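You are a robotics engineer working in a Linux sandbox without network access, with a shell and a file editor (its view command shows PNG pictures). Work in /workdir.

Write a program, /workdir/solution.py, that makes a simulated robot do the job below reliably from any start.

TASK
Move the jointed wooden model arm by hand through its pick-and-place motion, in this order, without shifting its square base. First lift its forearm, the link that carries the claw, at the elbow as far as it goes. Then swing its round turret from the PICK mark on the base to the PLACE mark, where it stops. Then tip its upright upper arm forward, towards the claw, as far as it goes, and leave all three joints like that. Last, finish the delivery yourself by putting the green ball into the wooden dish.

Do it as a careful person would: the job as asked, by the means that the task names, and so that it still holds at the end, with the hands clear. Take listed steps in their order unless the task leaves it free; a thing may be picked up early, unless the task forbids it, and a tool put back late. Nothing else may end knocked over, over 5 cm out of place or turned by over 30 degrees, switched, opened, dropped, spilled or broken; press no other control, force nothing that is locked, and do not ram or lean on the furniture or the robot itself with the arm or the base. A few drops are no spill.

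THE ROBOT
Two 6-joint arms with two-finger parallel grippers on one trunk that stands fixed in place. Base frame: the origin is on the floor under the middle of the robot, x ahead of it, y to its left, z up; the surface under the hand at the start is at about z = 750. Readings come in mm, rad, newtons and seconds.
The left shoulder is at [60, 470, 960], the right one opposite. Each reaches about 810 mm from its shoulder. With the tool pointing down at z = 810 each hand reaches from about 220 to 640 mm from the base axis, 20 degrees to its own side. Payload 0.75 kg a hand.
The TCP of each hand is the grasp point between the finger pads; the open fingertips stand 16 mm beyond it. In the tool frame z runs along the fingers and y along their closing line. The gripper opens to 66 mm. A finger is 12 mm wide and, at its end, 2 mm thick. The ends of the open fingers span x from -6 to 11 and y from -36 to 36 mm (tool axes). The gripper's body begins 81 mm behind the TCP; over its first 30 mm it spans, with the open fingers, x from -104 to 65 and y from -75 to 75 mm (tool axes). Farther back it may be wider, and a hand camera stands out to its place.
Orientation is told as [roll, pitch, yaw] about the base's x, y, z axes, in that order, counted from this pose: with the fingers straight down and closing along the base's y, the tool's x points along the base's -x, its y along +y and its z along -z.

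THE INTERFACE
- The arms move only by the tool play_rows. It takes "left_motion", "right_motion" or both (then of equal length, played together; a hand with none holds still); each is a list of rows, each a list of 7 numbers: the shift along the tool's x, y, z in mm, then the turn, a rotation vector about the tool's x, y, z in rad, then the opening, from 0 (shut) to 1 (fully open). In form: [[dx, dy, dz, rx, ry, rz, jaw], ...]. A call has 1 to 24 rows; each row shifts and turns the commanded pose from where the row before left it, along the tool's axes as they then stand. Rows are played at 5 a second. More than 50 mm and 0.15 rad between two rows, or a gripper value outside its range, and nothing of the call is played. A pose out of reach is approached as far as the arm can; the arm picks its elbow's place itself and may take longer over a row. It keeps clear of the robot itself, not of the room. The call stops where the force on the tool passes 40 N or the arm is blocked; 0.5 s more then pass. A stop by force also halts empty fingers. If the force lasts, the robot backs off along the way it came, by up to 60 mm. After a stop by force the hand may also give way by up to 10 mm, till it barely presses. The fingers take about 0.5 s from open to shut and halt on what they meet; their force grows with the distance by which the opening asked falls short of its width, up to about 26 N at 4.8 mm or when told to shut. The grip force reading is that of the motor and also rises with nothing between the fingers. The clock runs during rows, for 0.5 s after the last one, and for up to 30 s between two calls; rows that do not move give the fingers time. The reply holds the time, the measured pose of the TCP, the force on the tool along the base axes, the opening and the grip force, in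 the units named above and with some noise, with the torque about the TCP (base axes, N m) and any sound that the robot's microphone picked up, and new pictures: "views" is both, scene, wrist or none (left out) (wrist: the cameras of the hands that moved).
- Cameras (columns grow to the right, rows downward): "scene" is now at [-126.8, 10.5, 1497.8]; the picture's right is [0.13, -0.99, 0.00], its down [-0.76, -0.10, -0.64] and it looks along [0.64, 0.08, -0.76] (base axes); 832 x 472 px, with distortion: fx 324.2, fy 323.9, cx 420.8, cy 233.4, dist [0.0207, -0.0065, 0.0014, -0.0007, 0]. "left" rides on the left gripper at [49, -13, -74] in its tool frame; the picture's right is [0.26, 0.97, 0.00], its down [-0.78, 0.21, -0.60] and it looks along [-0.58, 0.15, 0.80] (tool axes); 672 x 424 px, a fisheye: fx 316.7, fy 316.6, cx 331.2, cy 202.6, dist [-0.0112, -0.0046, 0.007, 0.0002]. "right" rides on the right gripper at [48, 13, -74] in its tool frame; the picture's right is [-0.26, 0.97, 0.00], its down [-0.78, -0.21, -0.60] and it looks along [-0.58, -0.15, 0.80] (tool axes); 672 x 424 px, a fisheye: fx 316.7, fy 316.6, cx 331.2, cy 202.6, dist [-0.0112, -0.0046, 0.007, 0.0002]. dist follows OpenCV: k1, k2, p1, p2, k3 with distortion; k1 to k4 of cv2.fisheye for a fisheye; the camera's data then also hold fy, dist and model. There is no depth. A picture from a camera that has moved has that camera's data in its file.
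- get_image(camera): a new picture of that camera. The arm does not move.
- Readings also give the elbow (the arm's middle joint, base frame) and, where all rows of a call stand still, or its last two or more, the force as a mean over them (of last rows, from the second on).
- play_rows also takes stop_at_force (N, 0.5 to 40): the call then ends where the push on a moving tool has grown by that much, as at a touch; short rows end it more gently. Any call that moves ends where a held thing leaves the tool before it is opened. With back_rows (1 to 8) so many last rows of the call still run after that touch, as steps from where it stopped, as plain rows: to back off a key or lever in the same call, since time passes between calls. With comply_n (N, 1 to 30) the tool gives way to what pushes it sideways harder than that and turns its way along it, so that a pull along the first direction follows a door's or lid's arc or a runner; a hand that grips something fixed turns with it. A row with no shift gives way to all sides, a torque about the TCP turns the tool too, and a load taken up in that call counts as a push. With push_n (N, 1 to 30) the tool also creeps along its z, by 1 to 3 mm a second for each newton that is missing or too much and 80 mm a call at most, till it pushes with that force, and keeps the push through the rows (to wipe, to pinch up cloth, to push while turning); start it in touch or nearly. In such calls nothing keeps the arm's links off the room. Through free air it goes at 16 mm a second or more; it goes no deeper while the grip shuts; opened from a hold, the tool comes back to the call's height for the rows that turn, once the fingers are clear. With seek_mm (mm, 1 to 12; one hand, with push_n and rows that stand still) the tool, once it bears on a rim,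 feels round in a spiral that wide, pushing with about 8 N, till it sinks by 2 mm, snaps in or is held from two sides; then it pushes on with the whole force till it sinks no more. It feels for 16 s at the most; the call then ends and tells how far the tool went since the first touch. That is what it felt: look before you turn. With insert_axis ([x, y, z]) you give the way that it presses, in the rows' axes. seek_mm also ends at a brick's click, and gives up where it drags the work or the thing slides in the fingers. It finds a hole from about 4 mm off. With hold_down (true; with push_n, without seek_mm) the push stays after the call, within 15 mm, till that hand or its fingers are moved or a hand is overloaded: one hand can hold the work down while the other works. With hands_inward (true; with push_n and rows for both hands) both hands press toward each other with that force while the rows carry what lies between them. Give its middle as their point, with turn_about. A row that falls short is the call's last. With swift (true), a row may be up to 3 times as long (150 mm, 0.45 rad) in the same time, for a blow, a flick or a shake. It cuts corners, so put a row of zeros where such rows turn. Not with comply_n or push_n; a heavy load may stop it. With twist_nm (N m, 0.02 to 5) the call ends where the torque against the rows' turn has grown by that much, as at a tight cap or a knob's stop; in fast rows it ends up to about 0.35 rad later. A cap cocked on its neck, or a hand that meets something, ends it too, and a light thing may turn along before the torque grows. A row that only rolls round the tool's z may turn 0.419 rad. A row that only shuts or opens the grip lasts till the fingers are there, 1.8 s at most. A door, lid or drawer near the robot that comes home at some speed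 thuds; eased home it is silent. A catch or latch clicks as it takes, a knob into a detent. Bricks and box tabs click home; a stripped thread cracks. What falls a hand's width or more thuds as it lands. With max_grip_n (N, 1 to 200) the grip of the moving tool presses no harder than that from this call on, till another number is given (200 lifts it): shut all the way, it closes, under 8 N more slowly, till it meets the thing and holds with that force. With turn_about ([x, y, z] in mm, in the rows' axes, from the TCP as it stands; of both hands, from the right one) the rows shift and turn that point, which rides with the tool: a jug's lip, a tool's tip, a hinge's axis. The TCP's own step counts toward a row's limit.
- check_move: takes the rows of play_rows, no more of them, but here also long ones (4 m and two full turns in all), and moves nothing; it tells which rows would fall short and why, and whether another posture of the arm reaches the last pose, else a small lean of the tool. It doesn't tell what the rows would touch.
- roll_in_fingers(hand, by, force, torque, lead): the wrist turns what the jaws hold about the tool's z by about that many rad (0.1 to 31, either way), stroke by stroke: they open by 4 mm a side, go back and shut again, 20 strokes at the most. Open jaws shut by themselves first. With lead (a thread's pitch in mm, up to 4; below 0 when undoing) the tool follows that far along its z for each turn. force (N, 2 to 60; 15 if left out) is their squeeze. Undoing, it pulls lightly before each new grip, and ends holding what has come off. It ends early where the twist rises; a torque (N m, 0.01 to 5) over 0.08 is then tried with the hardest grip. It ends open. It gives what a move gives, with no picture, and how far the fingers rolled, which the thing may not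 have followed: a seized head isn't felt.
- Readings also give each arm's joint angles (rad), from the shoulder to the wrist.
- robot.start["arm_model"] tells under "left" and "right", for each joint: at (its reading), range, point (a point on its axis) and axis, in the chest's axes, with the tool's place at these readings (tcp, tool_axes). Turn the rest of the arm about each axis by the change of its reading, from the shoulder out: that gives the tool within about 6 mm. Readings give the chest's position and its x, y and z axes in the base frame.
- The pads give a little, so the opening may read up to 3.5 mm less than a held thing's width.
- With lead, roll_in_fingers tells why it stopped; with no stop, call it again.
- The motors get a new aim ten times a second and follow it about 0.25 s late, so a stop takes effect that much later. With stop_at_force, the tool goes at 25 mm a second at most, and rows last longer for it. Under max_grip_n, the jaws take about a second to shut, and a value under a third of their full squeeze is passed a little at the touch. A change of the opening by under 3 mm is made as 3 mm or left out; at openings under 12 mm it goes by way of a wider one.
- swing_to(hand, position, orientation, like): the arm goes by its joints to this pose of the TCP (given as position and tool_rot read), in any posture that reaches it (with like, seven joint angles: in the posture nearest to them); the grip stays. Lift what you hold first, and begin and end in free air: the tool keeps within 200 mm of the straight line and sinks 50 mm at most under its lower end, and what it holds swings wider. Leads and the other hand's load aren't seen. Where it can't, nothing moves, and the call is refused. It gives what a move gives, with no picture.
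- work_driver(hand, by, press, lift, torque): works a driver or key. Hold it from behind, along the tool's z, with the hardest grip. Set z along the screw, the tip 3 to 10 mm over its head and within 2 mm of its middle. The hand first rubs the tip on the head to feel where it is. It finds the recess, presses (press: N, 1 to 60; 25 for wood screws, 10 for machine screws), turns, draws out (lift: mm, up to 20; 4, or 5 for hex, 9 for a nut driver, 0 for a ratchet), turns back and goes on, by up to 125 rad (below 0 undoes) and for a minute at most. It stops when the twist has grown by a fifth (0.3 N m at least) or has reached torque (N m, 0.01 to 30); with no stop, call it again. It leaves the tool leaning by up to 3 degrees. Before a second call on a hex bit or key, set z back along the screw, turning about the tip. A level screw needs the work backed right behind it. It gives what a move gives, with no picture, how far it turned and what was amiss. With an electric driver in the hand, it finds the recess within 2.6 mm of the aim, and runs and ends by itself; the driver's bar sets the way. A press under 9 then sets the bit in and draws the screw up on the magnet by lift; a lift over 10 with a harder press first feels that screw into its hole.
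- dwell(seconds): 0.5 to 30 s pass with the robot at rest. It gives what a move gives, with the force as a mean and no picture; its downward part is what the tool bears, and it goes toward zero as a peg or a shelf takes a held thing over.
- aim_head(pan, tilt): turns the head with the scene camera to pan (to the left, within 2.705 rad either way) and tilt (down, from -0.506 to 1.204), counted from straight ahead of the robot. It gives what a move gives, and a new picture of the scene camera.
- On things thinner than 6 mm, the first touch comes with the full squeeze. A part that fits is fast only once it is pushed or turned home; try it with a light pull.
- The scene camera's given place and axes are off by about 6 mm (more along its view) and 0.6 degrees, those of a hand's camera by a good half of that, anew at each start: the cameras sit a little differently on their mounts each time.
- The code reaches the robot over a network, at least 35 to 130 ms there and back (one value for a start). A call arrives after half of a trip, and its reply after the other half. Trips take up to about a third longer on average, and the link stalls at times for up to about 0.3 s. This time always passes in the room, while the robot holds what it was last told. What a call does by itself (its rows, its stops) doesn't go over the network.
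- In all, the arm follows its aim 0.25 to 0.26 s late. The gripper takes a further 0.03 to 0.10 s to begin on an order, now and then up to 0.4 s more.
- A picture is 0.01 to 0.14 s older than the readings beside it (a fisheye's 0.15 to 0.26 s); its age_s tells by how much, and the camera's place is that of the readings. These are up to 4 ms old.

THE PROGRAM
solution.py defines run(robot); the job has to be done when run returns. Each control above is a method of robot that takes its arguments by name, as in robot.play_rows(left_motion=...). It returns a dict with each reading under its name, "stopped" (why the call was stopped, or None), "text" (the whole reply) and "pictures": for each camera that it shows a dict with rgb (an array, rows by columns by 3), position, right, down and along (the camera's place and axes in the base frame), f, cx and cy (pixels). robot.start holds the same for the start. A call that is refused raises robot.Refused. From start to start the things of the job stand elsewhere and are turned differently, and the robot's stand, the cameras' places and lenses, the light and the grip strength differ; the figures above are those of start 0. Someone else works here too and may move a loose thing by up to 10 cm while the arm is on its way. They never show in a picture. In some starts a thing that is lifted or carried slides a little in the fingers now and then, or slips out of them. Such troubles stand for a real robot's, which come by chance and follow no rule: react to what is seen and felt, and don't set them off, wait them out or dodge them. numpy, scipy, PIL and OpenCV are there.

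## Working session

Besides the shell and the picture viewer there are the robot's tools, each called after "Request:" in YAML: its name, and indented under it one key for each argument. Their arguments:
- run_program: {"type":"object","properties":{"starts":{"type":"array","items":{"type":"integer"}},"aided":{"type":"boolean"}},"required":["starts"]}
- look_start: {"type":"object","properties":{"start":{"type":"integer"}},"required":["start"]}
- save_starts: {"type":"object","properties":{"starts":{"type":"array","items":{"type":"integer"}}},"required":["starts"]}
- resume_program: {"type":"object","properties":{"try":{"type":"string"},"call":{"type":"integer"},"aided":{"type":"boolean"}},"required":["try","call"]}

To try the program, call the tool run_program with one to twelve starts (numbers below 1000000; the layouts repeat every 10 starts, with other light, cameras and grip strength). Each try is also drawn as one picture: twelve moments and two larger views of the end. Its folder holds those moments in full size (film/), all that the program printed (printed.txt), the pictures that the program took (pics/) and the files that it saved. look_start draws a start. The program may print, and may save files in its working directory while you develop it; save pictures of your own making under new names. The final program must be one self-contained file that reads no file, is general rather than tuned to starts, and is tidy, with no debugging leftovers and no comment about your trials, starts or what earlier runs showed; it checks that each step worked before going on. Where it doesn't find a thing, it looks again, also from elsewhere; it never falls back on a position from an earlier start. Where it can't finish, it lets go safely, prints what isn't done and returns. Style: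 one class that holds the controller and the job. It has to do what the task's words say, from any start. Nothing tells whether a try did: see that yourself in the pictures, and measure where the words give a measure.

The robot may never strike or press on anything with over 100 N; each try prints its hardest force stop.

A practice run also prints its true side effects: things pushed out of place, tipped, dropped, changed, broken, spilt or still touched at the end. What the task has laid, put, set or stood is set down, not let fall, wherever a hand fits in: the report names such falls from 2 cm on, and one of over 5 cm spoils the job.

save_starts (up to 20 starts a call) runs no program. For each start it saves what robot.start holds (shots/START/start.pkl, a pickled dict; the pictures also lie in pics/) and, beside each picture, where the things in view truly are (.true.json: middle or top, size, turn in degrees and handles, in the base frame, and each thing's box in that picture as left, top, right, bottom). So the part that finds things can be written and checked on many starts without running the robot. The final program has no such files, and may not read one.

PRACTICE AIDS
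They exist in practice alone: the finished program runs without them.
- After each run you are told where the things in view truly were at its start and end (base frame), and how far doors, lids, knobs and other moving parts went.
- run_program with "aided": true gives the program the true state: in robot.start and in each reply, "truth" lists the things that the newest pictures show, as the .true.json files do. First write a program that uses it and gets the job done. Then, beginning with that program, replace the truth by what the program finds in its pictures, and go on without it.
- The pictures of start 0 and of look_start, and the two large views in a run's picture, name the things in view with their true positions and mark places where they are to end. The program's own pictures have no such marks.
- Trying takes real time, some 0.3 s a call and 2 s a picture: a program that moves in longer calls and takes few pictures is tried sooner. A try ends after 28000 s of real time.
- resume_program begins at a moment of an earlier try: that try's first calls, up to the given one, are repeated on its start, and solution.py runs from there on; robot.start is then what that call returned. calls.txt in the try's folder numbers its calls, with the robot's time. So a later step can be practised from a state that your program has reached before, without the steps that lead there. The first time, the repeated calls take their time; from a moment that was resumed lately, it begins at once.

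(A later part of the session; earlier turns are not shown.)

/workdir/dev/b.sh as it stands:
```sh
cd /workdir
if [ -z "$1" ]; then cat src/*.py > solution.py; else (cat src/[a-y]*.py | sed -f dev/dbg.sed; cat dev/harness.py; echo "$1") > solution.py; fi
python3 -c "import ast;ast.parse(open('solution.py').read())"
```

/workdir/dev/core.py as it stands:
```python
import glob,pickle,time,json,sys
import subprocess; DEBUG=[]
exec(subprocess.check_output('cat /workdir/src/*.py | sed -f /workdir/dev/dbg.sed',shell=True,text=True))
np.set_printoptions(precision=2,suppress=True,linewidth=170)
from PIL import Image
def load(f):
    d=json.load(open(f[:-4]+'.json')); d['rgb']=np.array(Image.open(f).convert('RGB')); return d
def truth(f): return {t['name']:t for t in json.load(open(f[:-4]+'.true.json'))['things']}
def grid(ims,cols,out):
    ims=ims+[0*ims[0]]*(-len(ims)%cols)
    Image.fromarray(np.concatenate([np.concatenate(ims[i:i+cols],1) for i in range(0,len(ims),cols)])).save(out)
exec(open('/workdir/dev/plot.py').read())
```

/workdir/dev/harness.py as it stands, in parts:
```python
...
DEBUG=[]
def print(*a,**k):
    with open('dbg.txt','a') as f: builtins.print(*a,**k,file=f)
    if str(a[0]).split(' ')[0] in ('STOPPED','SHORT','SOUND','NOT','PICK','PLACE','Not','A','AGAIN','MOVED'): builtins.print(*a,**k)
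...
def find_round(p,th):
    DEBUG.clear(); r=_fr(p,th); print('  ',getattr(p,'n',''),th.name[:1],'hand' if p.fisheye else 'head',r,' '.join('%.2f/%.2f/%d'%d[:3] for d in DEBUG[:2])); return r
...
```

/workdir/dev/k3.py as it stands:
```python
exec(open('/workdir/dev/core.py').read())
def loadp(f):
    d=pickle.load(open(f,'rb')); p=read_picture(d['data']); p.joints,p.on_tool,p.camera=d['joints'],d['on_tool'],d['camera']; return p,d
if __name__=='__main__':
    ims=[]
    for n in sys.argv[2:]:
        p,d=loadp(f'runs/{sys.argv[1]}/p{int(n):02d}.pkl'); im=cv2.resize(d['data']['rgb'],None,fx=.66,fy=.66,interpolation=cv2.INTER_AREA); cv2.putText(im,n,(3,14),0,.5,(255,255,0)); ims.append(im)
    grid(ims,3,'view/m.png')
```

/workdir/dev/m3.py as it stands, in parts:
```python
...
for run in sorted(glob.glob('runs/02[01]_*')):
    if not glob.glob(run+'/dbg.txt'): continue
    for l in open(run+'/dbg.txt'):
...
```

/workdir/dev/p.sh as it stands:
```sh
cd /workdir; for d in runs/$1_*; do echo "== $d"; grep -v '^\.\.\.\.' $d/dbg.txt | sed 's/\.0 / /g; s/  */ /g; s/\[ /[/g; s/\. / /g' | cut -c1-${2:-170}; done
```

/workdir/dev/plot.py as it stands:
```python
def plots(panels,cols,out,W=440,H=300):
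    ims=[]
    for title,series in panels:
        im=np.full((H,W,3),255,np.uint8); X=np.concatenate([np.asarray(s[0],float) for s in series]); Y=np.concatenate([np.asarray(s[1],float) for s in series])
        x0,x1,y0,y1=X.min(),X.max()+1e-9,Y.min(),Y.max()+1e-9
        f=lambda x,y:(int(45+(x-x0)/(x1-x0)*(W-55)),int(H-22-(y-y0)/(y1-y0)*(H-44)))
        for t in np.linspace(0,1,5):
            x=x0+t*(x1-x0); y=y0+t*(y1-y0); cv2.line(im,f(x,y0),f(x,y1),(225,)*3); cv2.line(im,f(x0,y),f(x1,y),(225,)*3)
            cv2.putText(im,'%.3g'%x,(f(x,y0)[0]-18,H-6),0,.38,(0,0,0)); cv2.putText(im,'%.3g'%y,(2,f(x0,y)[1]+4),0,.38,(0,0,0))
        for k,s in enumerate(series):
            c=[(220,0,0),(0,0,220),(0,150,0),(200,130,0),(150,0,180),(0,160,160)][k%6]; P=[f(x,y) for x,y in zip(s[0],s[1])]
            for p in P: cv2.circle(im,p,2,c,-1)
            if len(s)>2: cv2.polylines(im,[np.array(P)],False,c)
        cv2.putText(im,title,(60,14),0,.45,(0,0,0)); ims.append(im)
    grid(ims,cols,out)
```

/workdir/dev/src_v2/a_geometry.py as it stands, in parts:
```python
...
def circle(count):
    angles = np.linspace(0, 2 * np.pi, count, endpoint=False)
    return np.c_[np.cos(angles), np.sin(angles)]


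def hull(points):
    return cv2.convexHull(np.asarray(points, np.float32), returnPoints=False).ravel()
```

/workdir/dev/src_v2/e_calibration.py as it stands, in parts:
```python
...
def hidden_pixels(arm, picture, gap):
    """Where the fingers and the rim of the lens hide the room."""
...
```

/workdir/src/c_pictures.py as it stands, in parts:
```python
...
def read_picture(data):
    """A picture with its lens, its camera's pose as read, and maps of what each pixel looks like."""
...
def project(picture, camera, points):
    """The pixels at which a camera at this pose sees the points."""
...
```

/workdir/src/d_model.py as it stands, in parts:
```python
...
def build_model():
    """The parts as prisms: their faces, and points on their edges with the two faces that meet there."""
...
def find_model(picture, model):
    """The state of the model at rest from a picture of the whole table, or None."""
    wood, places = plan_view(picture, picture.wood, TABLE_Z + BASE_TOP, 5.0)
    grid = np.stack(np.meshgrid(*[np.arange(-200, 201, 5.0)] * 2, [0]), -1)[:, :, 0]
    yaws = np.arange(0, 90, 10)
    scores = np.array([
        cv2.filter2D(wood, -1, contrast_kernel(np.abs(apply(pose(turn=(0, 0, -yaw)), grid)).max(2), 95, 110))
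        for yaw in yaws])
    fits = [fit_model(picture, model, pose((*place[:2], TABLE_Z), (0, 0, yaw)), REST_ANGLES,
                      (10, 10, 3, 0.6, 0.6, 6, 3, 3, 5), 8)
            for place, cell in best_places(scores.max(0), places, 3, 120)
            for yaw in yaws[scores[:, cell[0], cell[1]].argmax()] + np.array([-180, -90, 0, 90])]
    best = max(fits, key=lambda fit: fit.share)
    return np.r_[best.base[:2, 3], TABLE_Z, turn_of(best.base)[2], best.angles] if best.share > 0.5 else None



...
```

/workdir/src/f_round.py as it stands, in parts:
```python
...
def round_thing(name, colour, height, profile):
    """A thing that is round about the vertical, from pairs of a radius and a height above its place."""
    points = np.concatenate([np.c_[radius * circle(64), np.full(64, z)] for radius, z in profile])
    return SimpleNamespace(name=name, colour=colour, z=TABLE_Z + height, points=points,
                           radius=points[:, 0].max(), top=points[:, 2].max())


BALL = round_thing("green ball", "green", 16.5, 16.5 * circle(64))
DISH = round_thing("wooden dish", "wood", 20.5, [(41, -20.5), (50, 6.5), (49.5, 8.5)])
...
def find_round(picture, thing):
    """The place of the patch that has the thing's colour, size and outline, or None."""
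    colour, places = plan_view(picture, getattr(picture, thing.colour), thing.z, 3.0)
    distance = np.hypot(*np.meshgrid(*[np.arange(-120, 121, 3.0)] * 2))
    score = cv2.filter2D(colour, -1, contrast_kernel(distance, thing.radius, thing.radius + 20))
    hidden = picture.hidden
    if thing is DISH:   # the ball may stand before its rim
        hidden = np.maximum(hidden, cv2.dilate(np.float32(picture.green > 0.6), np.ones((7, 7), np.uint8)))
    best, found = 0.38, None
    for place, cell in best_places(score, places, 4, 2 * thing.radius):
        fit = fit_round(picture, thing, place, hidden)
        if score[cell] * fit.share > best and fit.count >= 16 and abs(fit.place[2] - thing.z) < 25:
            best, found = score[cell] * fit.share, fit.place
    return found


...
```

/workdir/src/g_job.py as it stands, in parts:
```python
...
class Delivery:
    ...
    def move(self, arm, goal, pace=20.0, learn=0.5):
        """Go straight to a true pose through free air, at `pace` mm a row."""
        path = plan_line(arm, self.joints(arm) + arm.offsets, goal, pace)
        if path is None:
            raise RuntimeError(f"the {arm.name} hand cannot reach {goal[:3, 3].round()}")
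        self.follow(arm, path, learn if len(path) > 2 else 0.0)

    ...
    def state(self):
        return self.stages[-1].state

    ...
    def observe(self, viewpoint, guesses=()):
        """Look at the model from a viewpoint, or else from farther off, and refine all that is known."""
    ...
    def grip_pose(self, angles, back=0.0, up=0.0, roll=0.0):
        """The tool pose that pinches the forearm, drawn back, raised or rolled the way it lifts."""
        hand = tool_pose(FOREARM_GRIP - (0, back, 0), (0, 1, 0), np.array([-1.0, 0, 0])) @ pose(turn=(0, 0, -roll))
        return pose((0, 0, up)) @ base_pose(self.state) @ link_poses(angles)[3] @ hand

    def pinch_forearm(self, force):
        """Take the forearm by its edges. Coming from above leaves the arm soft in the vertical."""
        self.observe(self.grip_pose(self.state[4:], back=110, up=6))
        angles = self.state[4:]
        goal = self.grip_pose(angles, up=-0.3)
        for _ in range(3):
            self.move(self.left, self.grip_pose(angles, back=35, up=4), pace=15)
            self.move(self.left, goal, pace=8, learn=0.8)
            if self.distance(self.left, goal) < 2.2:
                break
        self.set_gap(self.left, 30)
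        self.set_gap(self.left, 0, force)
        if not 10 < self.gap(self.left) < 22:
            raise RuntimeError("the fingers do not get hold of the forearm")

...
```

```bash
cd /workdir; sh dev/p.sh 024 150; python3 dev/k3.py 024_start0 11 14 17 18 25 26
```

```text
== runs/024_start0
FAKE model 5 [-60 40 0 10 0 0 0.]
MOVED 9 [60.2 -39.9 0 -9.9 0 0 0 ] [589.2 153.5 748 -90.3 1.4 5.1 21.7]
survey [590.3 152.4 748 -90.1 1 4.7 21.8] [-1.4 -0.2 0.1 5.4 -0.4 1.2] [2.9 1.6 0 ] [0.5 1.6 0.4] [-0.3 -3.4 -0.6]
pinch [-0 0.8 -1 ] 14.5 [0.8 4.9 21.7] FAKE model 10 [-50 60 0 10 0 0 0.]
joint 2 [538.5 213.4 748.4 -80.1 0.1 4.7 49.5] <0.2 5 50.0|590,160 -90.0> t 89.2
MOVED 14 [45.5 -58.5 0 -26.4 0 0 0 ] [585.5 150.9 747.7 -93 -0.5 5.2 49.6]
pinch [1.1 -1.7 -0.2] 16.2 [-0.5 5.2 49.6] FAKE stop
joint 0 [589.7 152 747.5 -90.3 42.1 6.8 49.3] <43.1 5.9 49.0|590,160 -90.0> t 134.8
NOT SEEN at once 16 18
pinch [0.3 -2.5 -0 ] 14.5 [42.2 6.5 49.2] joint 0 [587.1 152.1 747.8 -90.1 89.8 6.3 48.4] <90 6.7 48.9|590,160 -90.0> t 178.6
NOT SEEN at once 20 22
pinch [1.4 0.1 0.3] 13.9 [89.7 6.2 48.4] joint 2 [585.9 152.2 747.6 -90.6 89.6 5.6 49.4] <90 6 50.0|589,160 -90.0> t 213.9
NOT SEEN at once 24 26
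pinch [-0.1 -1.1 0.5] 13.9 [89.6 5.5 49.3] joint 1 [585.5 152.1 747.3 -90.8 89.3 30.2 50 ] <89.9 29.9 50.0|589,160 -91.0> t 254.6
 29 g hand [569.2 -127 761.3] 0.89/0.82/77 0.47/0.32/36
 29 w hand None 0.45/0.33/16 0.43/0.16/11
 30 g hand [567.4 -127.2 758.7] 0.90/0.83/93 0.45/0.33/37
 30 w hand [432.8 -261 766 ] 0.97/0.88/52 0.50/0.33/10
 31 g hand [578.7 -127.5 756.7] 0.91/1.00/59 0.12/0.03/2
 32 g hand [580.3 -132.3 760 ] 0.93/1.00/92 0.44/0.27/21
 33 g hand [579.8 -132.6 762 ] 0.90/0.99/92 0.35/0.16/10
 34 g hand [578.7 -133.3 763.3] 0.91/0.75/75 0.29/0.36/14
FAKE slip
PLACE FAILED fake slip
 35 g head [521 -183.2 766.3] 0.92/0.90/85 0.27/0.47/44
 35 w head [436.1 -263.1 770.5] 0.94/0.90/61 0.62/0.37/25
 36 g hand [522.9 -182.6 759.3] 0.96/1.00/92 0.06/0.00/0
 37 g hand [522.5 -183.1 761.7] 0.94/0.96/92 0.06/0.00/0
 38 g hand [523 -183.1 762.7] 0.94/0.83/84 0.11/0.03/3
 39 w hand None 0.60/0.16/8 0.34/0.05/1
AGAIN 39
 40 w head [436.1 -263.7 770.6] 0.94/0.90/61 0.58/0.19/13
 41 w hand [434.4 -263.6 767.9] 0.71/0.73/22 0.40/0.34/13
 42 g head [432 -267.1 766.5] 0.95/0.98/90 0.26/0.46/43
 42 w head [436 -263.1 770.5] 0.77/0.88/60 0.63/0.35/24
Done: the three joints stand at their stops and the ball lies in the dish.
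== runs/024_start4
FAKE model 5 [-60 40 0 10 0 0 0.]
MOVED 9 [60.9 -39.5 0 -9.9 0 0 0 ] [536.7 165.5 750 -89.3 0.5 5.1 22.1]
survey [537.2 165 749.8 -89.1 0.5 5 21.8] [-0.8 0.5 -0.8 0.3 3.8 -2.7] [2.5 -3.1 -4.2] [1.4 -2.8 -4.4] [0.7 -3.3 0.3]
pinch [1.8 -0.7 -1.4] 13.2 [0.3 5.2 21.7] FAKE model 10 [-50 60 0 10 0 0 0.]
joint 2 [486.5 224.6 749.6 -79.3 -0.1 5.2 49.4] <0.5 5 50.0|540,160 -90.0> t 92.0
NOT SEEN at once 13 17
MOVED 17 [51.7 -61.9 0 -12.4 0 0 0 ] [537.9 162.8 749.7 -90.4 0 5.2 49.8]
pinch [1.2 -1.4 -0.5] 13.8 [0 5.2 49.8] FAKE stop
joint 0 [538.6 162.5 749.8 -89.3 43 5.8 48.9] <44.4 5.1 49.3|540,160 -90.0> t 152.3
NOT SEEN at once 19 21
pinch [-0 -1.5 -3.1] 13.8 [43.1 5.5 49 ] joint 0 [534.8 165.5 750.5 -90.1 90 5.6 49 ] <90 5.4 48.8|539,161 -91.0> t 191.8
NOT SEEN at once 23 25
pinch [1.7 -0.6 -1.3] 13.8 [89.9 5.7 48.8] joint 1 [534.1 164.7 750.4 -90.4 88.9 30.7 50.1] <89.6 29.8 49.6|538,161 -91.0> t 234.0
 28 g hand [535.5 -37 749.2] 0.87/0.95/108 0.41/0.95/108
 28 w hand [405.3 -109.4 763.6] 0.93/0.96/65 0.43/0.09/6
 29 g hand [531.9 -55.1 762.8] 0.50/0.90/27 0.38/0.21/19
 30 g hand [540.8 -48.8 760.5] 0.96/0.87/83 0.34/0.38/14
 31 g hand [542.5 -50.6 762.9] 0.95/0.88/86 0.17/0.22/6
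 32 g hand [542.3 -51.9 764.3] 0.95/0.87/89 0.09/0.05/5
FAKE slip
PLACE FAILED fake slip
 33 g head [503.4 9.2 766.4] 0.96/0.91/84 0.36/0.41/39
 33 w head [426.7 -97 770.7] 0.99/0.89/57 0.62/0.16/11
 34 g hand [496.9 -3.6 759.7] 0.98/0.98/90 0.46/0.16/13
 35 g hand [496.8 -4 762.2] 0.96/1.00/97 0.45/0.22/15
 36 g hand [496.4 -5.4 763.7] 0.95/0.84/86 0.41/0.19/9
 37 w hand [418.8 -114.1 769.4] 0.55/1.00/27 0.46/0.53/10
 38 w hand [417.9 -113.4 771.1] 0.79/1.00/32 0.44/0.48/14
 39 g head [421.3 -104 766.5] 0.96/0.90/81 0.35/0.43/40
 39 w head [426 -96.1 770.6] 0.84/0.92/59 0.63/0.38/26
Done: the three joints stand at their stops and the ball lies in the dish.
```

View /workdir/view/m.png

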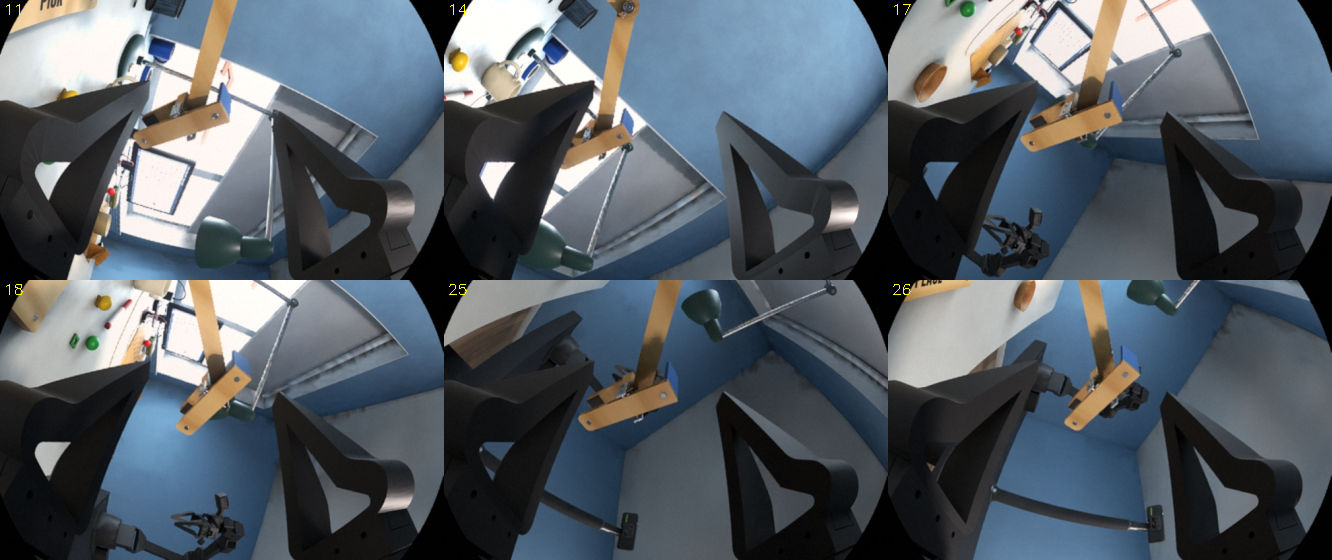

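```bash
cd /workdir; python3 - <<'E'
g='src/g_job.py'
s=open(g).read()
a='''        self.observe(self.grip_pose(self.state[4:], back=110, up=6))
        angles = self.state[4:]
        goal = self.grip_pose(angles, up=-0.3)
'''
assert a in s
s=s.replace(a,'''        angles = self.state[4:]
        goal = self.grip_pose(angles, up=-0.3)
        self.move(self.left, self.grip_pose(angles, back=110, up=6))
''')
open(g,'w').write(s)
E
cat > dev/m7.py <<'E'
exec(open('/workdir/dev/core.py').read())
model=build_model(); ims=[]
for run in sorted(glob.glob('runs/02[01]_*')):
    if not glob.glob(run+'/p05.pkl'): continue
    o=[]
    for n in (1,2):
        d=pickle.load(open(f'{run}/p{n:02d}.pkl','rb')); p=read_picture(d['data']); p.joints,p.on_tool,p.camera=d['joints'],d['on_tool'],d['camera']; p.hidden=hidden_pixels(d['arm'],p,66)
        r=find_model(p,model); o.append(None if r is None else r[[0,1,3]].round())
        if len(ims)<6: ims.append(cv2.resize(d['data']['rgb'],None,fx=.5,fy=.5,interpolation=cv2.INTER_AREA))
    print(run,o,pickle.load(open(f'{run}/p10.pkl','rb'))['state'][:2].round())
grid(ims[::2]+ims[1::2],3,'view/m.png')
E
python3 dev/m7.py
```

```text
runs/020_start20 [array([181., 527., 178.]), None] [585. 149.]
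runs/020_start21 [None, None] [587. 104.]
runs/020_start22 [None, None] [590. 209.]
runs/020_start24 [None, None] [532. 163.]
runs/020_start26 [array([ 505.,  234., -178.]), array([ 550., -523.,  -98.])] [487. 209.]
runs/020_start27 [None, array([ 650., -604.,  -92.])] [546. 113.]
runs/021_start31 [None, None] [592. 108.]
runs/021_start33 [None, None] [593. 109.]
runs/021_start35 [None, None] [540. 157.]
runs/021_start38 [None, None] [543. 167.]
runs/021_start40 [array([181., 522., 178.]), None] [590. 154.]
runs/021_start42 [None, None] [592. 214.]
runs/021_start44 [None, None] [536. 159.]
```

View /workdir/view/m.png

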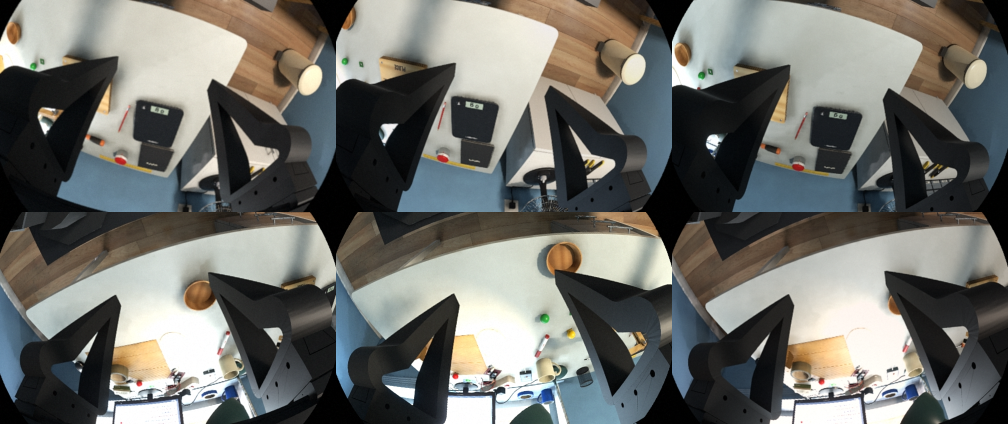

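```bash
cd /workdir; cat > dev/m8.py <<'E'
exec(open('/workdir/dev/core.py').read())
model=build_model(); _f=fit_model; F=[]
def fit_model(*a):
    f=_f(*a); F.append(f); return f
P=[read_picture(pickle.load(open(f,'rb'))['data']) for f in sorted(glob.glob('runs/02[0-4]_*/p03.pkl'))]
o=[]
for p in P:
    F.clear(); r=find_model(p,model); F.sort(key=lambda f:-f.share); other=[f for f in F if np.linalg.norm(f.base[:2,3]-r[:2])>100]
    o.append('%d(%d)/%d/%d(%d)'%(100*F[0].share,F[0].count,100*F[1].share,100*other[0].share,other[0].count))
print(' '.join(o))
E
python3 dev/m8.py
```

```text
93(286)/72/9(21) 97(299)/78/19(51) 91(278)/69/32(81) 95(287)/76/8(20) 91(270)/74/28(77) 93(287)/72/34(97) 91(282)/63/21(21) 94(291)/72/14(36) 97(294)/79/9(29) 94(286)/75/8(20) 92(283)/71/12(38) 98(302)/79/35(90) 91(278)/69/36(93) 96(295)/77/10(25) 96(293)/77/21(57) 96(295)/77/11(27) 96(293)/77/21(56) 95(294)/78/11(37) 96(293)/77/21(55)
```

```bash
cd /workdir; sed -i 's/if best.share > 0.5 else None/if best.share > 0.6 else None/' src/d_model.py; sh dev/b.sh; awk 'length>119' solution.py; python3 -m pyflakes solution.py 2>&1 | head; sed -n '/^# -* the job/,$p' solution.py | sed -n '1,22p;/# ---- looking/,$p'
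```

```text
python3.13: No module named pyflakes
# ------------------------------------------------------------------------------------ the job

JOINT_STEPS = {LIFT: "lift the forearm", SWING: "swing the turret to PLACE", LEAN: "tip the upper arm forward"}
BALL_STEP = "put the green ball into the dish"
# How each joint is led: the grip in N, then its strokes. A stroke has the degrees beyond their stops
# to which the joints are aimed, the degrees a row, the wrist's lifting roll and the N of downward press.
# The turret turns lightly, so a light grip that lets the forearm settle between the pads will do.
GRIPS = {LIFT: 200, SWING: 2, LEAN: 200}
STROKES = {LIFT: [({LIFT: 1.2}, 1.5, 3.8, 0.5)],
           SWING: [({SWING: 1.8}, 2.0, 0.0, 0.0)],
           LEAN: [({LEAN: 0.8}, 1.0, 0.0, 2.0), ({LIFT: 1.0}, 0.5, 3.3, 1.0)]}
STOP_TOLERANCES = {LIFT: 1.5, SWING: 2.0, LEAN: 1.5}
FOREARM_GRIP = np.array([88.0, 6.0, 0.0])    # where the forearm is pinched, in its own frame
SIDEWAYS_POSTURE = np.array([1.0, 0.5, 1.8, 1.2, -1.0, 2.2])
PARKING = {"left": (300, 420, 1100), "right": (230, -330, 1080)}
HEAD_AIMS = [(0.0, 0.95), (0.4, 0.85), (-0.4, 0.85), (0.0, 0.75)]
CARRY_HEIGHT = 42.0                          # just clears the rim of the dish


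class Delivery:
    """The controller of both arms and the job. A step that cannot be done raises RuntimeError."""

    # ---- looking

    def picture(self, camera):
        return read_picture(self.call("get_image", camera=camera)["pictures"][camera])

    def hand_picture(self, arm):
        """A picture from a hand camera. The first that shows the open fingers well tells how the camera sits."""
        self.call("dwell", seconds=0.7)   # the picture is older than the readings
        picture = self.picture(arm.name)
        picture.joints, picture.on_tool = self.joints(arm), inverse(self.read_pose(arm)) @ picture.camera
        if not arm.mount_guess.any() and self.gap(arm) > OPENING - 1:
            fit = fit_fingers(arm, picture)
            if fit.share > 0.6:
                arm.mount_guess[:3], arm.mount[:3], arm.mount_spread[:3] = fit.x, fit.x, (2.0, 0.7, 0.7)
        picture.camera = camera_pose(arm, picture, arm.offsets, arm.mount)
        picture.hidden = hidden_pixels(arm, picture, self.gap(arm))
        return picture

    def head_pictures(self):
        """Pictures from the head camera, which turns to a new aim for each further one."""
        yield self.picture("scene")
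        for pan, tilt in HEAD_AIMS:
            self.call("aim_head", pan=pan, tilt=tilt)
            self.call("dwell", seconds=0.5)
            yield self.picture("scene")

    # ---- the wooden model

    @property
    def state(self):
        return self.stages[-1].state

    def begin_stage(self, change, spread):
        state = change + (self.state if self.stages else 0)
        self.stages.append(SimpleNamespace(state=state, change=change, spread=np.array(spread, float)))

    def viewpoint(self, swing, back, height, ahead, pitch=0, roll=0):
        """A tool pose that faces the side of the model's arm as it stands at this swing."""
        side = base_pose(self.state) @ pose((0, 0, 0), (0, 0, -swing)) @ pose((ahead, 0, height), (-pitch, 0, 0))
        return side @ tool_pose((0, -back, 0), (0, 1, 0), UP) @ pose(turn=(0, 0, roll))

    def observe(self, viewpoint, guesses=()):
        """Look at the model from a viewpoint, or else from farther off, and refine all that is known."""
        base = base_pose(self.state)
        for back, roll in ((0, 0), (25, 25), (50, -25), (50, 50)):
            self.move(self.left, viewpoint @ pose((0, 0, -back), (0, 0, roll)))
            picture = self.hand_picture(self.left)
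            fit = match_model(picture, self.model, base, [self.state[4:], *guesses], wide=len(self.views) < 2)
            if fit is not None:
                break
        else:
            raise RuntimeError("the hand camera does not make out the wooden model")
        change = difference(fit.base, base)
        if self.views and np.linalg.norm(change[:2]) > 12:   # someone has moved the model
            self.begin_stage(np.r_[change[:2], 0, change[5], 0, 0, 0], (10, 10, 0.3, 5, 1, 1, 1))
        self.views.append(describe_view(picture, fit, len(self.stages) - 1))
        adjust(self.left, self.views, self.stages)

    def locate_model(self):
        for picture in self.head_pictures():
            state = find_model(picture, self.model)
            if state is not None:
                return state
        raise RuntimeError("the wooden model is not to be seen")

    def survey_model(self):
        """Find the model, then learn the left arm's errors by looking at it from along the hand's way."""
        self.begin_stage(self.locate_model(), (15, 15, 3, 2, 3, 3, 4))
        joints = solve(self.left, self.viewpoint(0, 130, 230, 20, pitch=15), SIDEWAYS_POSTURE)
        if joints is None:
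            raise RuntimeError("the wooden model is out of reach")
        self.swing(self.left, joints)
        tour = [(0, 130, 190, 20, 15), (0, 80, 200, 40), (0, 80, 200, 60, 0, 90), (45, 90, 200, 30, 0, 60),
                (90, 90, 200, 20), (90, 130, 220, 0, 10), (45, 110, 200, 0, 10)]
        for place in tour:
            self.observe(self.viewpoint(*place))

    def grip_pose(self, angles, back=0.0, up=0.0, roll=0.0):
        """The tool pose that pinches the forearm, drawn back, raised or rolled the way it lifts."""
        hand = tool_pose(FOREARM_GRIP - (0, back, 0), (0, 1, 0), np.array([-1.0, 0, 0])) @ pose(turn=(0, 0, -roll))
        return pose((0, 0, up)) @ base_pose(self.state) @ link_poses(angles)[3] @ hand

    def pinch_forearm(self, force):
        """Take the forearm by its edges. Coming from above leaves the arm soft in the vertical."""
        angles = self.state[4:]
        goal = self.grip_pose(angles, up=-0.3)
        self.move(self.left, self.grip_pose(angles, back=110, up=6))
        for _ in range(3):
            self.move(self.left, self.grip_pose(angles, back=35, up=4), pace=15)
            self.move(self.left, goal, pace=8, learn=0.8)
            if self.distance(self.left, goal) < 2.2:
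                break
        self.set_gap(self.left, 30)
        self.set_gap(self.left, 0, force)
        if not 10 < self.gap(self.left) < 22:
            raise RuntimeError("the fingers do not get hold of the forearm")

    def lead_joint(self, joint):
        """Lead the pinched forearm along one joint's arc to its stop."""
        arm, angles = self.left, self.state[4:]
        hold = inverse(self.grip_pose(angles)) @ self.tool(arm)
        hold[1, 3] = 0   # the pinch has drawn the forearm to the middle between the fingers
        for overruns, pace, roll, press in STROKES[joint]:
            end = np.array([STOP_ANGLES[j] + overruns[j] if j in overruns else a for j, a in enumerate(angles)])
            path = [self.joints(arm) + arm.offsets]
            for between in np.linspace(angles, end, int(np.abs(end - angles).max() / pace) + 2):
                path.append(solve(arm, self.grip_pose(between, roll=roll) @ hold, path[-1]))
                if path[-1] is None:
                    raise RuntimeError("the left hand cannot follow the joint")
            self.follow(arm, path[1:], press=press)
            angles = end

    def release_forearm(self):
        """Take the load off the hand, open it and draw it back."""
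        joints = self.joints(self.left)
        self.play(self.left, [forward(self.left, joints + leads(self.left, joints).mean(0))])
        self.set_gap(self.left, OPENING)
        self.move(self.left, self.tool(self.left) @ pose((0, 0, -110)), pace=15)

    def check_model(self, joint, expected):
        """Measure the model anew after the hand has worked on a joint."""
        before = self.state[4:]
        spread = np.where(np.arange(3) == joint, 15, 4)
        self.begin_stage(np.r_[np.zeros(4), expected - before], (1.5, 1.5, 0.3, 0.7, *spread))
        guesses = np.linspace(before, expected, int(np.abs(expected - before).max() / 7) + 2)[:-1]
        for place in [(120, 215, 30), (130, 200, 30, 35)]:
            self.observe(self.viewpoint(expected[SWING], *place), guesses)

    def angles_at_hand(self, joint):
        """The model's angles if this joint has gone as far as the left hand."""
        options = np.tile(self.state[4:], (40, 1))
        options[:, joint] = np.linspace(self.state[4 + joint], STOP_ANGLES[joint], 40)
        return min(options, key=lambda angles: self.distance(self.left, self.grip_pose(angles)))

    def work_joint(self, joint):
        """Lead a joint to its stop, let go and measure where it has got to."""
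        shortfall = STOP_ANGLES[joint] - self.state[4 + joint]
        try:
            self.pinch_forearm(GRIPS[joint])
            self.lead_joint(joint)
            led = True
        except RuntimeError as error:
            self.trouble, led = error, False
        expected = self.angles_at_hand(joint)
        self.release_forearm()
        self.check_model(joint, expected)
        if led and shortfall < 4 and abs(STOP_ANGLES[joint] - self.state[4 + joint] - shortfall) < 0.7:
            self.stops[joint] = self.state[4 + joint]   # this is as far as it goes

    def joints_to_do(self):
        """The joints, in the task's order, that have not been seen at their stops."""
        return [joint for joint in JOINT_STEPS
                if not self.stages or self.state[4 + joint] < self.stops[joint] - STOP_TOLERANCES[joint]]

    def work_model(self):
        """Bring the first joint that is not at its stop there, till none is left."""
        self.survey_model()
        for _ in range(9):
            if self.joints_to_do():
                self.work_joint(self.joints_to_do()[0])
        if self.joints_to_do():
            raise RuntimeError(self.trouble or "a joint does not stay at its stop")

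    # ---- the ball

    def ball_pose(self, place, avoid=None):
        """The most upright tool pose within reach that holds the ball at a place and keeps clear of things."""
        shoulder, options = self.right.points[1], []
        for turn in (0, -20, 20, -40, 40, -60, 60):
            outwards = apply(pose(turn=(0, 0, turn)), unit((place - shoulder) * (1, 1, 0)))
            for slant in range(22, 60, 3):
                fingers = np.sin(np.radians(slant)) * outwards - np.cos(np.radians(slant)) * UP
                hand = tool_pose(place, fingers, -outwards) @ pose(-BALL_GRIP)
                points = apply(hand, np.r_[GRIPPER, GRIPPER - (0, 0, 35), GRIPPER - (0, 0, 70)])
                lacking = max(0, 8 - clearance(points, self.model, self.state, avoid))
                too_far = max(0, np.linalg.norm(apply(hand, (0, 0, -200)) - shoulder) - 572)
                options.append((slant + abs(turn) / 2 + 4 * lacking + 20 * too_far, hand))
        return min(options, key=lambda option: option[0])[1]

    def stand_by(self, place):
        """Bring the right hand low and close in, facing a place, so that it reaches out under things."""
        shoulder = self.right.points[1] * (1, 1, 0)
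        self.move(self.right, self.ball_pose(shoulder + 270 * unit(place * (1, 1, 0) - shoulder) + 870 * UP))

    def table_pictures(self):
        """Pictures of the table from the head and then from the empty right hand."""
        yield from self.head_pictures()
        for sideways in (50, -150, -400):
            self.stand_by(np.array([500.0, sideways, TABLE_Z]))
            yield self.hand_picture(self.right)

    def nearby_pictures(self, place, pace):
        """Pictures of what lies around a place, taken without lifting the right hand."""
        yield self.picture("scene")
        back = 90 * unit((self.right.points[1] - place) * (1, 1, 0))
        self.move(self.right, pose(back) @ self.tool(self.right), pace)
        yield self.hand_picture(self.right)
        yield from self.head_pictures()

    def close_in(self, thing, place, pose_for, within, pace):
        """Go to a pose that goes with a thing's place, and look, till the thing is seen at that place."""
        for _ in range(5):
            self.move(self.right, pose_for(place), pace)
            found = find_round(self.hand_picture(self.right), thing)
            if found is not None and np.linalg.norm(found - place) < within:
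                return found
            place = locate([thing], self.nearby_pictures(place, pace))[0] if found is None else found
        raise RuntimeError(f"the hand camera does not make out the {thing.name}")

    def holds_ball(self):
        return self.right.jaw == 0 and abs(self.gap(self.right) - 2 * BALL.radius + 2) < 7

    def pick_ball(self):
        arm = self.right

        def drawn_back(by):
            return lambda place: self.ball_pose(place, avoid=self.dish) @ pose((0, 0, -by))

        for _ in range(3):
            self.ball = self.close_in(BALL, self.ball, drawn_back(70), within=25, pace=20)
            self.set_gap(arm, 54)
            for back, within in ((28, 12), (0, 5)):
                self.move(arm, drawn_back(back)(self.ball), pace=8)
                found = find_round(self.hand_picture(arm), BALL)
                if found is None or np.linalg.norm(found - self.ball) > within:
                    break
                self.ball = found
            else:
                if self.distance(arm, drawn_back(0)(self.ball)) < 5:
                    self.set_gap(arm, 0)
                    if self.holds_ball():
                        return
            self.withdraw()
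        raise RuntimeError("the fingers do not get hold of the ball")

    def carry_to(self, place):
        """The tool pose that holds the ball over a place, as high above the table as it is carried."""
        return self.ball_pose(np.r_[place[:2], self.ball[2] + CARRY_HEIGHT])

    def place_ball(self):
        self.move(self.right, pose((0, 0, CARRY_HEIGHT)) @ self.tool(self.right), pace=7)
        self.dish = self.close_in(DISH, self.dish, self.carry_to, within=12, pace=9)
        if not self.holds_ball():
            raise RuntimeError("the ball has slipped out of the fingers")
        self.move(self.right, self.ball_pose(self.dish + UP), pace=6)
        self.withdraw()

    def withdraw(self):
        """Open the right hand a little, draw it back along its fingers and open it fully."""
        self.set_gap(self.right, max(46, self.gap(self.right)))
        self.move(self.right, self.tool(self.right) @ pose((0, 0, -70)), pace=10)
        self.set_gap(self.right, OPENING)

    def put_back(self):
        """If the right hand is shut, set down what it holds where it was taken from, and open it."""
        if self.holds_ball():
            self.move(self.right, self.carry_to(self.ball), pace=9)
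            self.move(self.right, self.ball_pose(self.ball + UP, avoid=self.dish), pace=6)
            self.withdraw()
        elif self.right.jaw < 1:
            self.set_gap(self.right, OPENING)

    def move_ball(self):
        """Try once to put the ball into the dish, and take the right hand out of the view."""
        self.stand_by(self.ball)
        try:
            self.pick_ball()
            self.place_ball()
        except RuntimeError as error:
            self.trouble = error
            self.put_back()
        hand = self.tool(self.right)
        self.move(self.right, pose((0, 0, max(0, TABLE_Z + 100 - hand[2, 3]))) @ hand)
        self.stand_by(hand[:3, 3])
        self.park(self.right)

    def deliver_ball(self):
        """Move the ball till it is seen in the dish."""
        self.trouble = None
        for tries_left in range(5, -1, -1):
            self.ball, self.dish = locate([BALL, DISH], self.table_pictures())
            if np.linalg.norm((self.ball - self.dish)[:2]) < DISH.radius - BALL.radius:
                return
            if tries_left:
                self.move_ball()
        raise RuntimeError(self.trouble or "the ball does not stay in the dish")

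    # ---- the whole job

    def run(self):
        try:
            for arm in (self.left, self.right):
                self.park(arm)
                self.hand_picture(arm)
            self.work_model()
            self.deliver_ball()
            print("Done: the three joints stand at their stops and the ball lies in the dish.")
        except RuntimeError as error:
            self.let_go()
            steps = [JOINT_STEPS[joint] for joint in self.joints_to_do()] + [BALL_STEP]
            print(f"Not done: {', '.join(steps)} ({error}).")

    def let_go(self):
        try:
            if self.left.jaw < 1:
                self.release_forearm()
            self.put_back()
        except RuntimeError as error:
            print(f"A hand could not be freed: {error}.")


def run(robot):
    Delivery(robot).run()
```

```bash
cd /workdir; cat > dev/m9.py <<'E'
exec(open('/workdir/dev/core.py').read())
ims=[]
for run,n in [('021_start35',22),('020_start22',26),('020_start26',22),('021_start31',22),('024_start4',37),('024_start0',41)]:
    d=pickle.load(open(f'runs/{run}/p{n:02d}.pkl','rb')); p=read_picture(d['data']); p.joints,p.on_tool,p.camera=d['joints'],d['on_tool'],d['camera']; p.hidden=hidden_pixels(d['arm'],p,d['gap'])
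    DEBUG.clear(); r=find_round(p,DISH); print(run,n,r,np.round(DEBUG,2)[0,:3].tolist())
    px=project(p,p.camera,DISH.points+r); px=px[hull(px)]; im=d['data']['rgb'].copy(); im[p.hidden>.5]=im[p.hidden>.5]//2+np.uint8([0,0,90])
    for q in px: cv2.circle(im,tuple(q.astype(int).tolist()),2,(255,0,0),-1)
    ims.append(cv2.resize(im,None,fx=.66,fy=.66,interpolation=cv2.INTER_AREA))
grid(ims,3,'view/m.png')
E
python3 dev/m9.py
```

```text
021_start35 22 [ 371.67 -209.99  768.12] [0.67, 0.67, 18.0]
020_start22 26 [ 485.14 -181.82  770.34] [0.77, 0.69, 20.0]
020_start26 22 [331.11 -74.99 770.26] [0.69, 0.75, 27.0]
021_start31 22 [ 341.67 -180.64  770.91] [0.67, 0.8, 24.0]
024_start4 37 [ 418.79 -114.06  769.4 ] [0.55, 1.0, 27.0]
024_start0 41 [ 434.44 -263.63  767.85] [0.71, 0.73, 22.0]
```

View /workdir/view/m.png

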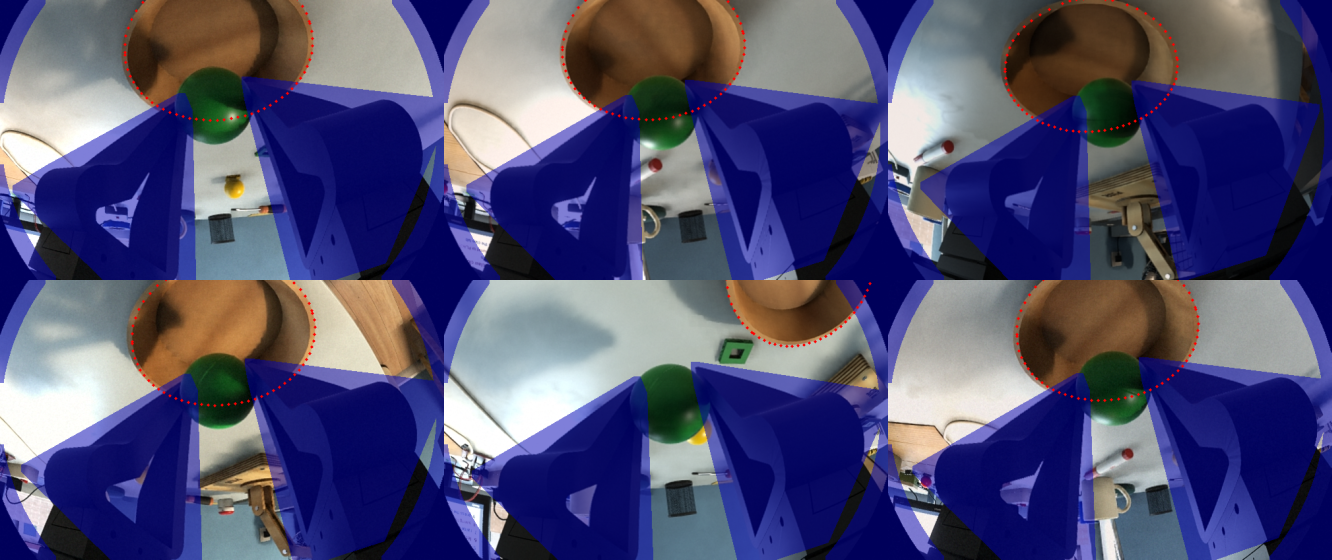

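```bash
cd /workdir; python3 - <<'E'
s=open('src/f_round.py').read()
s=s.replace("np.c_[radius * circle(64), np.full(64, z)]","np.c_[radius * circle(96), np.full(96, z)]").replace("best, found = 0.38, None","best, found = 0.34, None")
open('src/f_round.py','w').write(s)
E
cat > dev/n1.py <<'E'
exec(open('/workdir/dev/core.py').read())
R={}
for run in sorted(glob.glob('runs/02[0-4]_*')):
    if not glob.glob(run+'/dbg.txt'): continue
    for l in open(run+'/dbg.txt'):
        w=l.split()
        if len(w)>3 and w[2] in('hand','head') and w[3]!='None':
            d=pickle.load(open(f'{run}/p{int(w[0]):02d}.pkl','rb')); p=read_picture(d['data'])
            if w[2]=='hand': p.joints,p.on_tool,p.camera=d['joints'],d['on_tool'],d['camera']; p.hidden=hidden_pixels(d['arm'],p,d['gap'])
            DEBUG.clear(); r=find_round(p,BALL if w[1]=='g' else DISH); old=np.array(l[l.index('[')+1:l.index(']')].split(),float)
            assert r is not None and np.linalg.norm(r-old)<12,(run,l,r)
            t=[x for x in DEBUG if np.linalg.norm(np.array(x[3:])-r)<20]; f=[x[0]*x[1] for x in DEBUG if x not in t and x[2]>=16]
            t=max(t,key=lambda x:x[0]*x[1]); R.setdefault((w[1],w[2]),[]).append((t[0]*t[1],t[2],max(f+[0])))
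for k,v in R.items():
    v=np.array(v); print(k,len(v),np.sort(v[:,0])[:5],np.sort(v[:,1])[:4],np.sort(v[:,2])[-4:])
E
python3 dev/n1.py
```

```text
('g', 'head') 30 [0.72 0.72 0.73 0.76 0.78] [ 94.  99. 102. 103.] [0.17 0.18 0.25 0.26]
('w', 'head') 31 [0.59 0.61 0.62 0.63 0.67] [72. 74. 74. 75.] [0.26 0.26 0.32 0.32]
('g', 'hand') 59 [0.44 0.68 0.69 0.69 0.7 ] [32. 81. 92. 96.] [0.15 0.16 0.16 0.27]
('w', 'hand') 21 [0.47 0.52 0.52 0.54 0.54] [28. 31. 32. 33.] [0.2  0.2  0.22 0.32]
```

```bash
cd /workdir; sed -i 's/best, found = 0.34, None/best, found = 0.38, None/' src/f_round.py; sh dev/b.sh; grep -c '^class ' solution.py; grep -n "DEBUG\|pickle\|open(" solution.py; wc -l solution.py
```

```text
1
1006 solution.py
```

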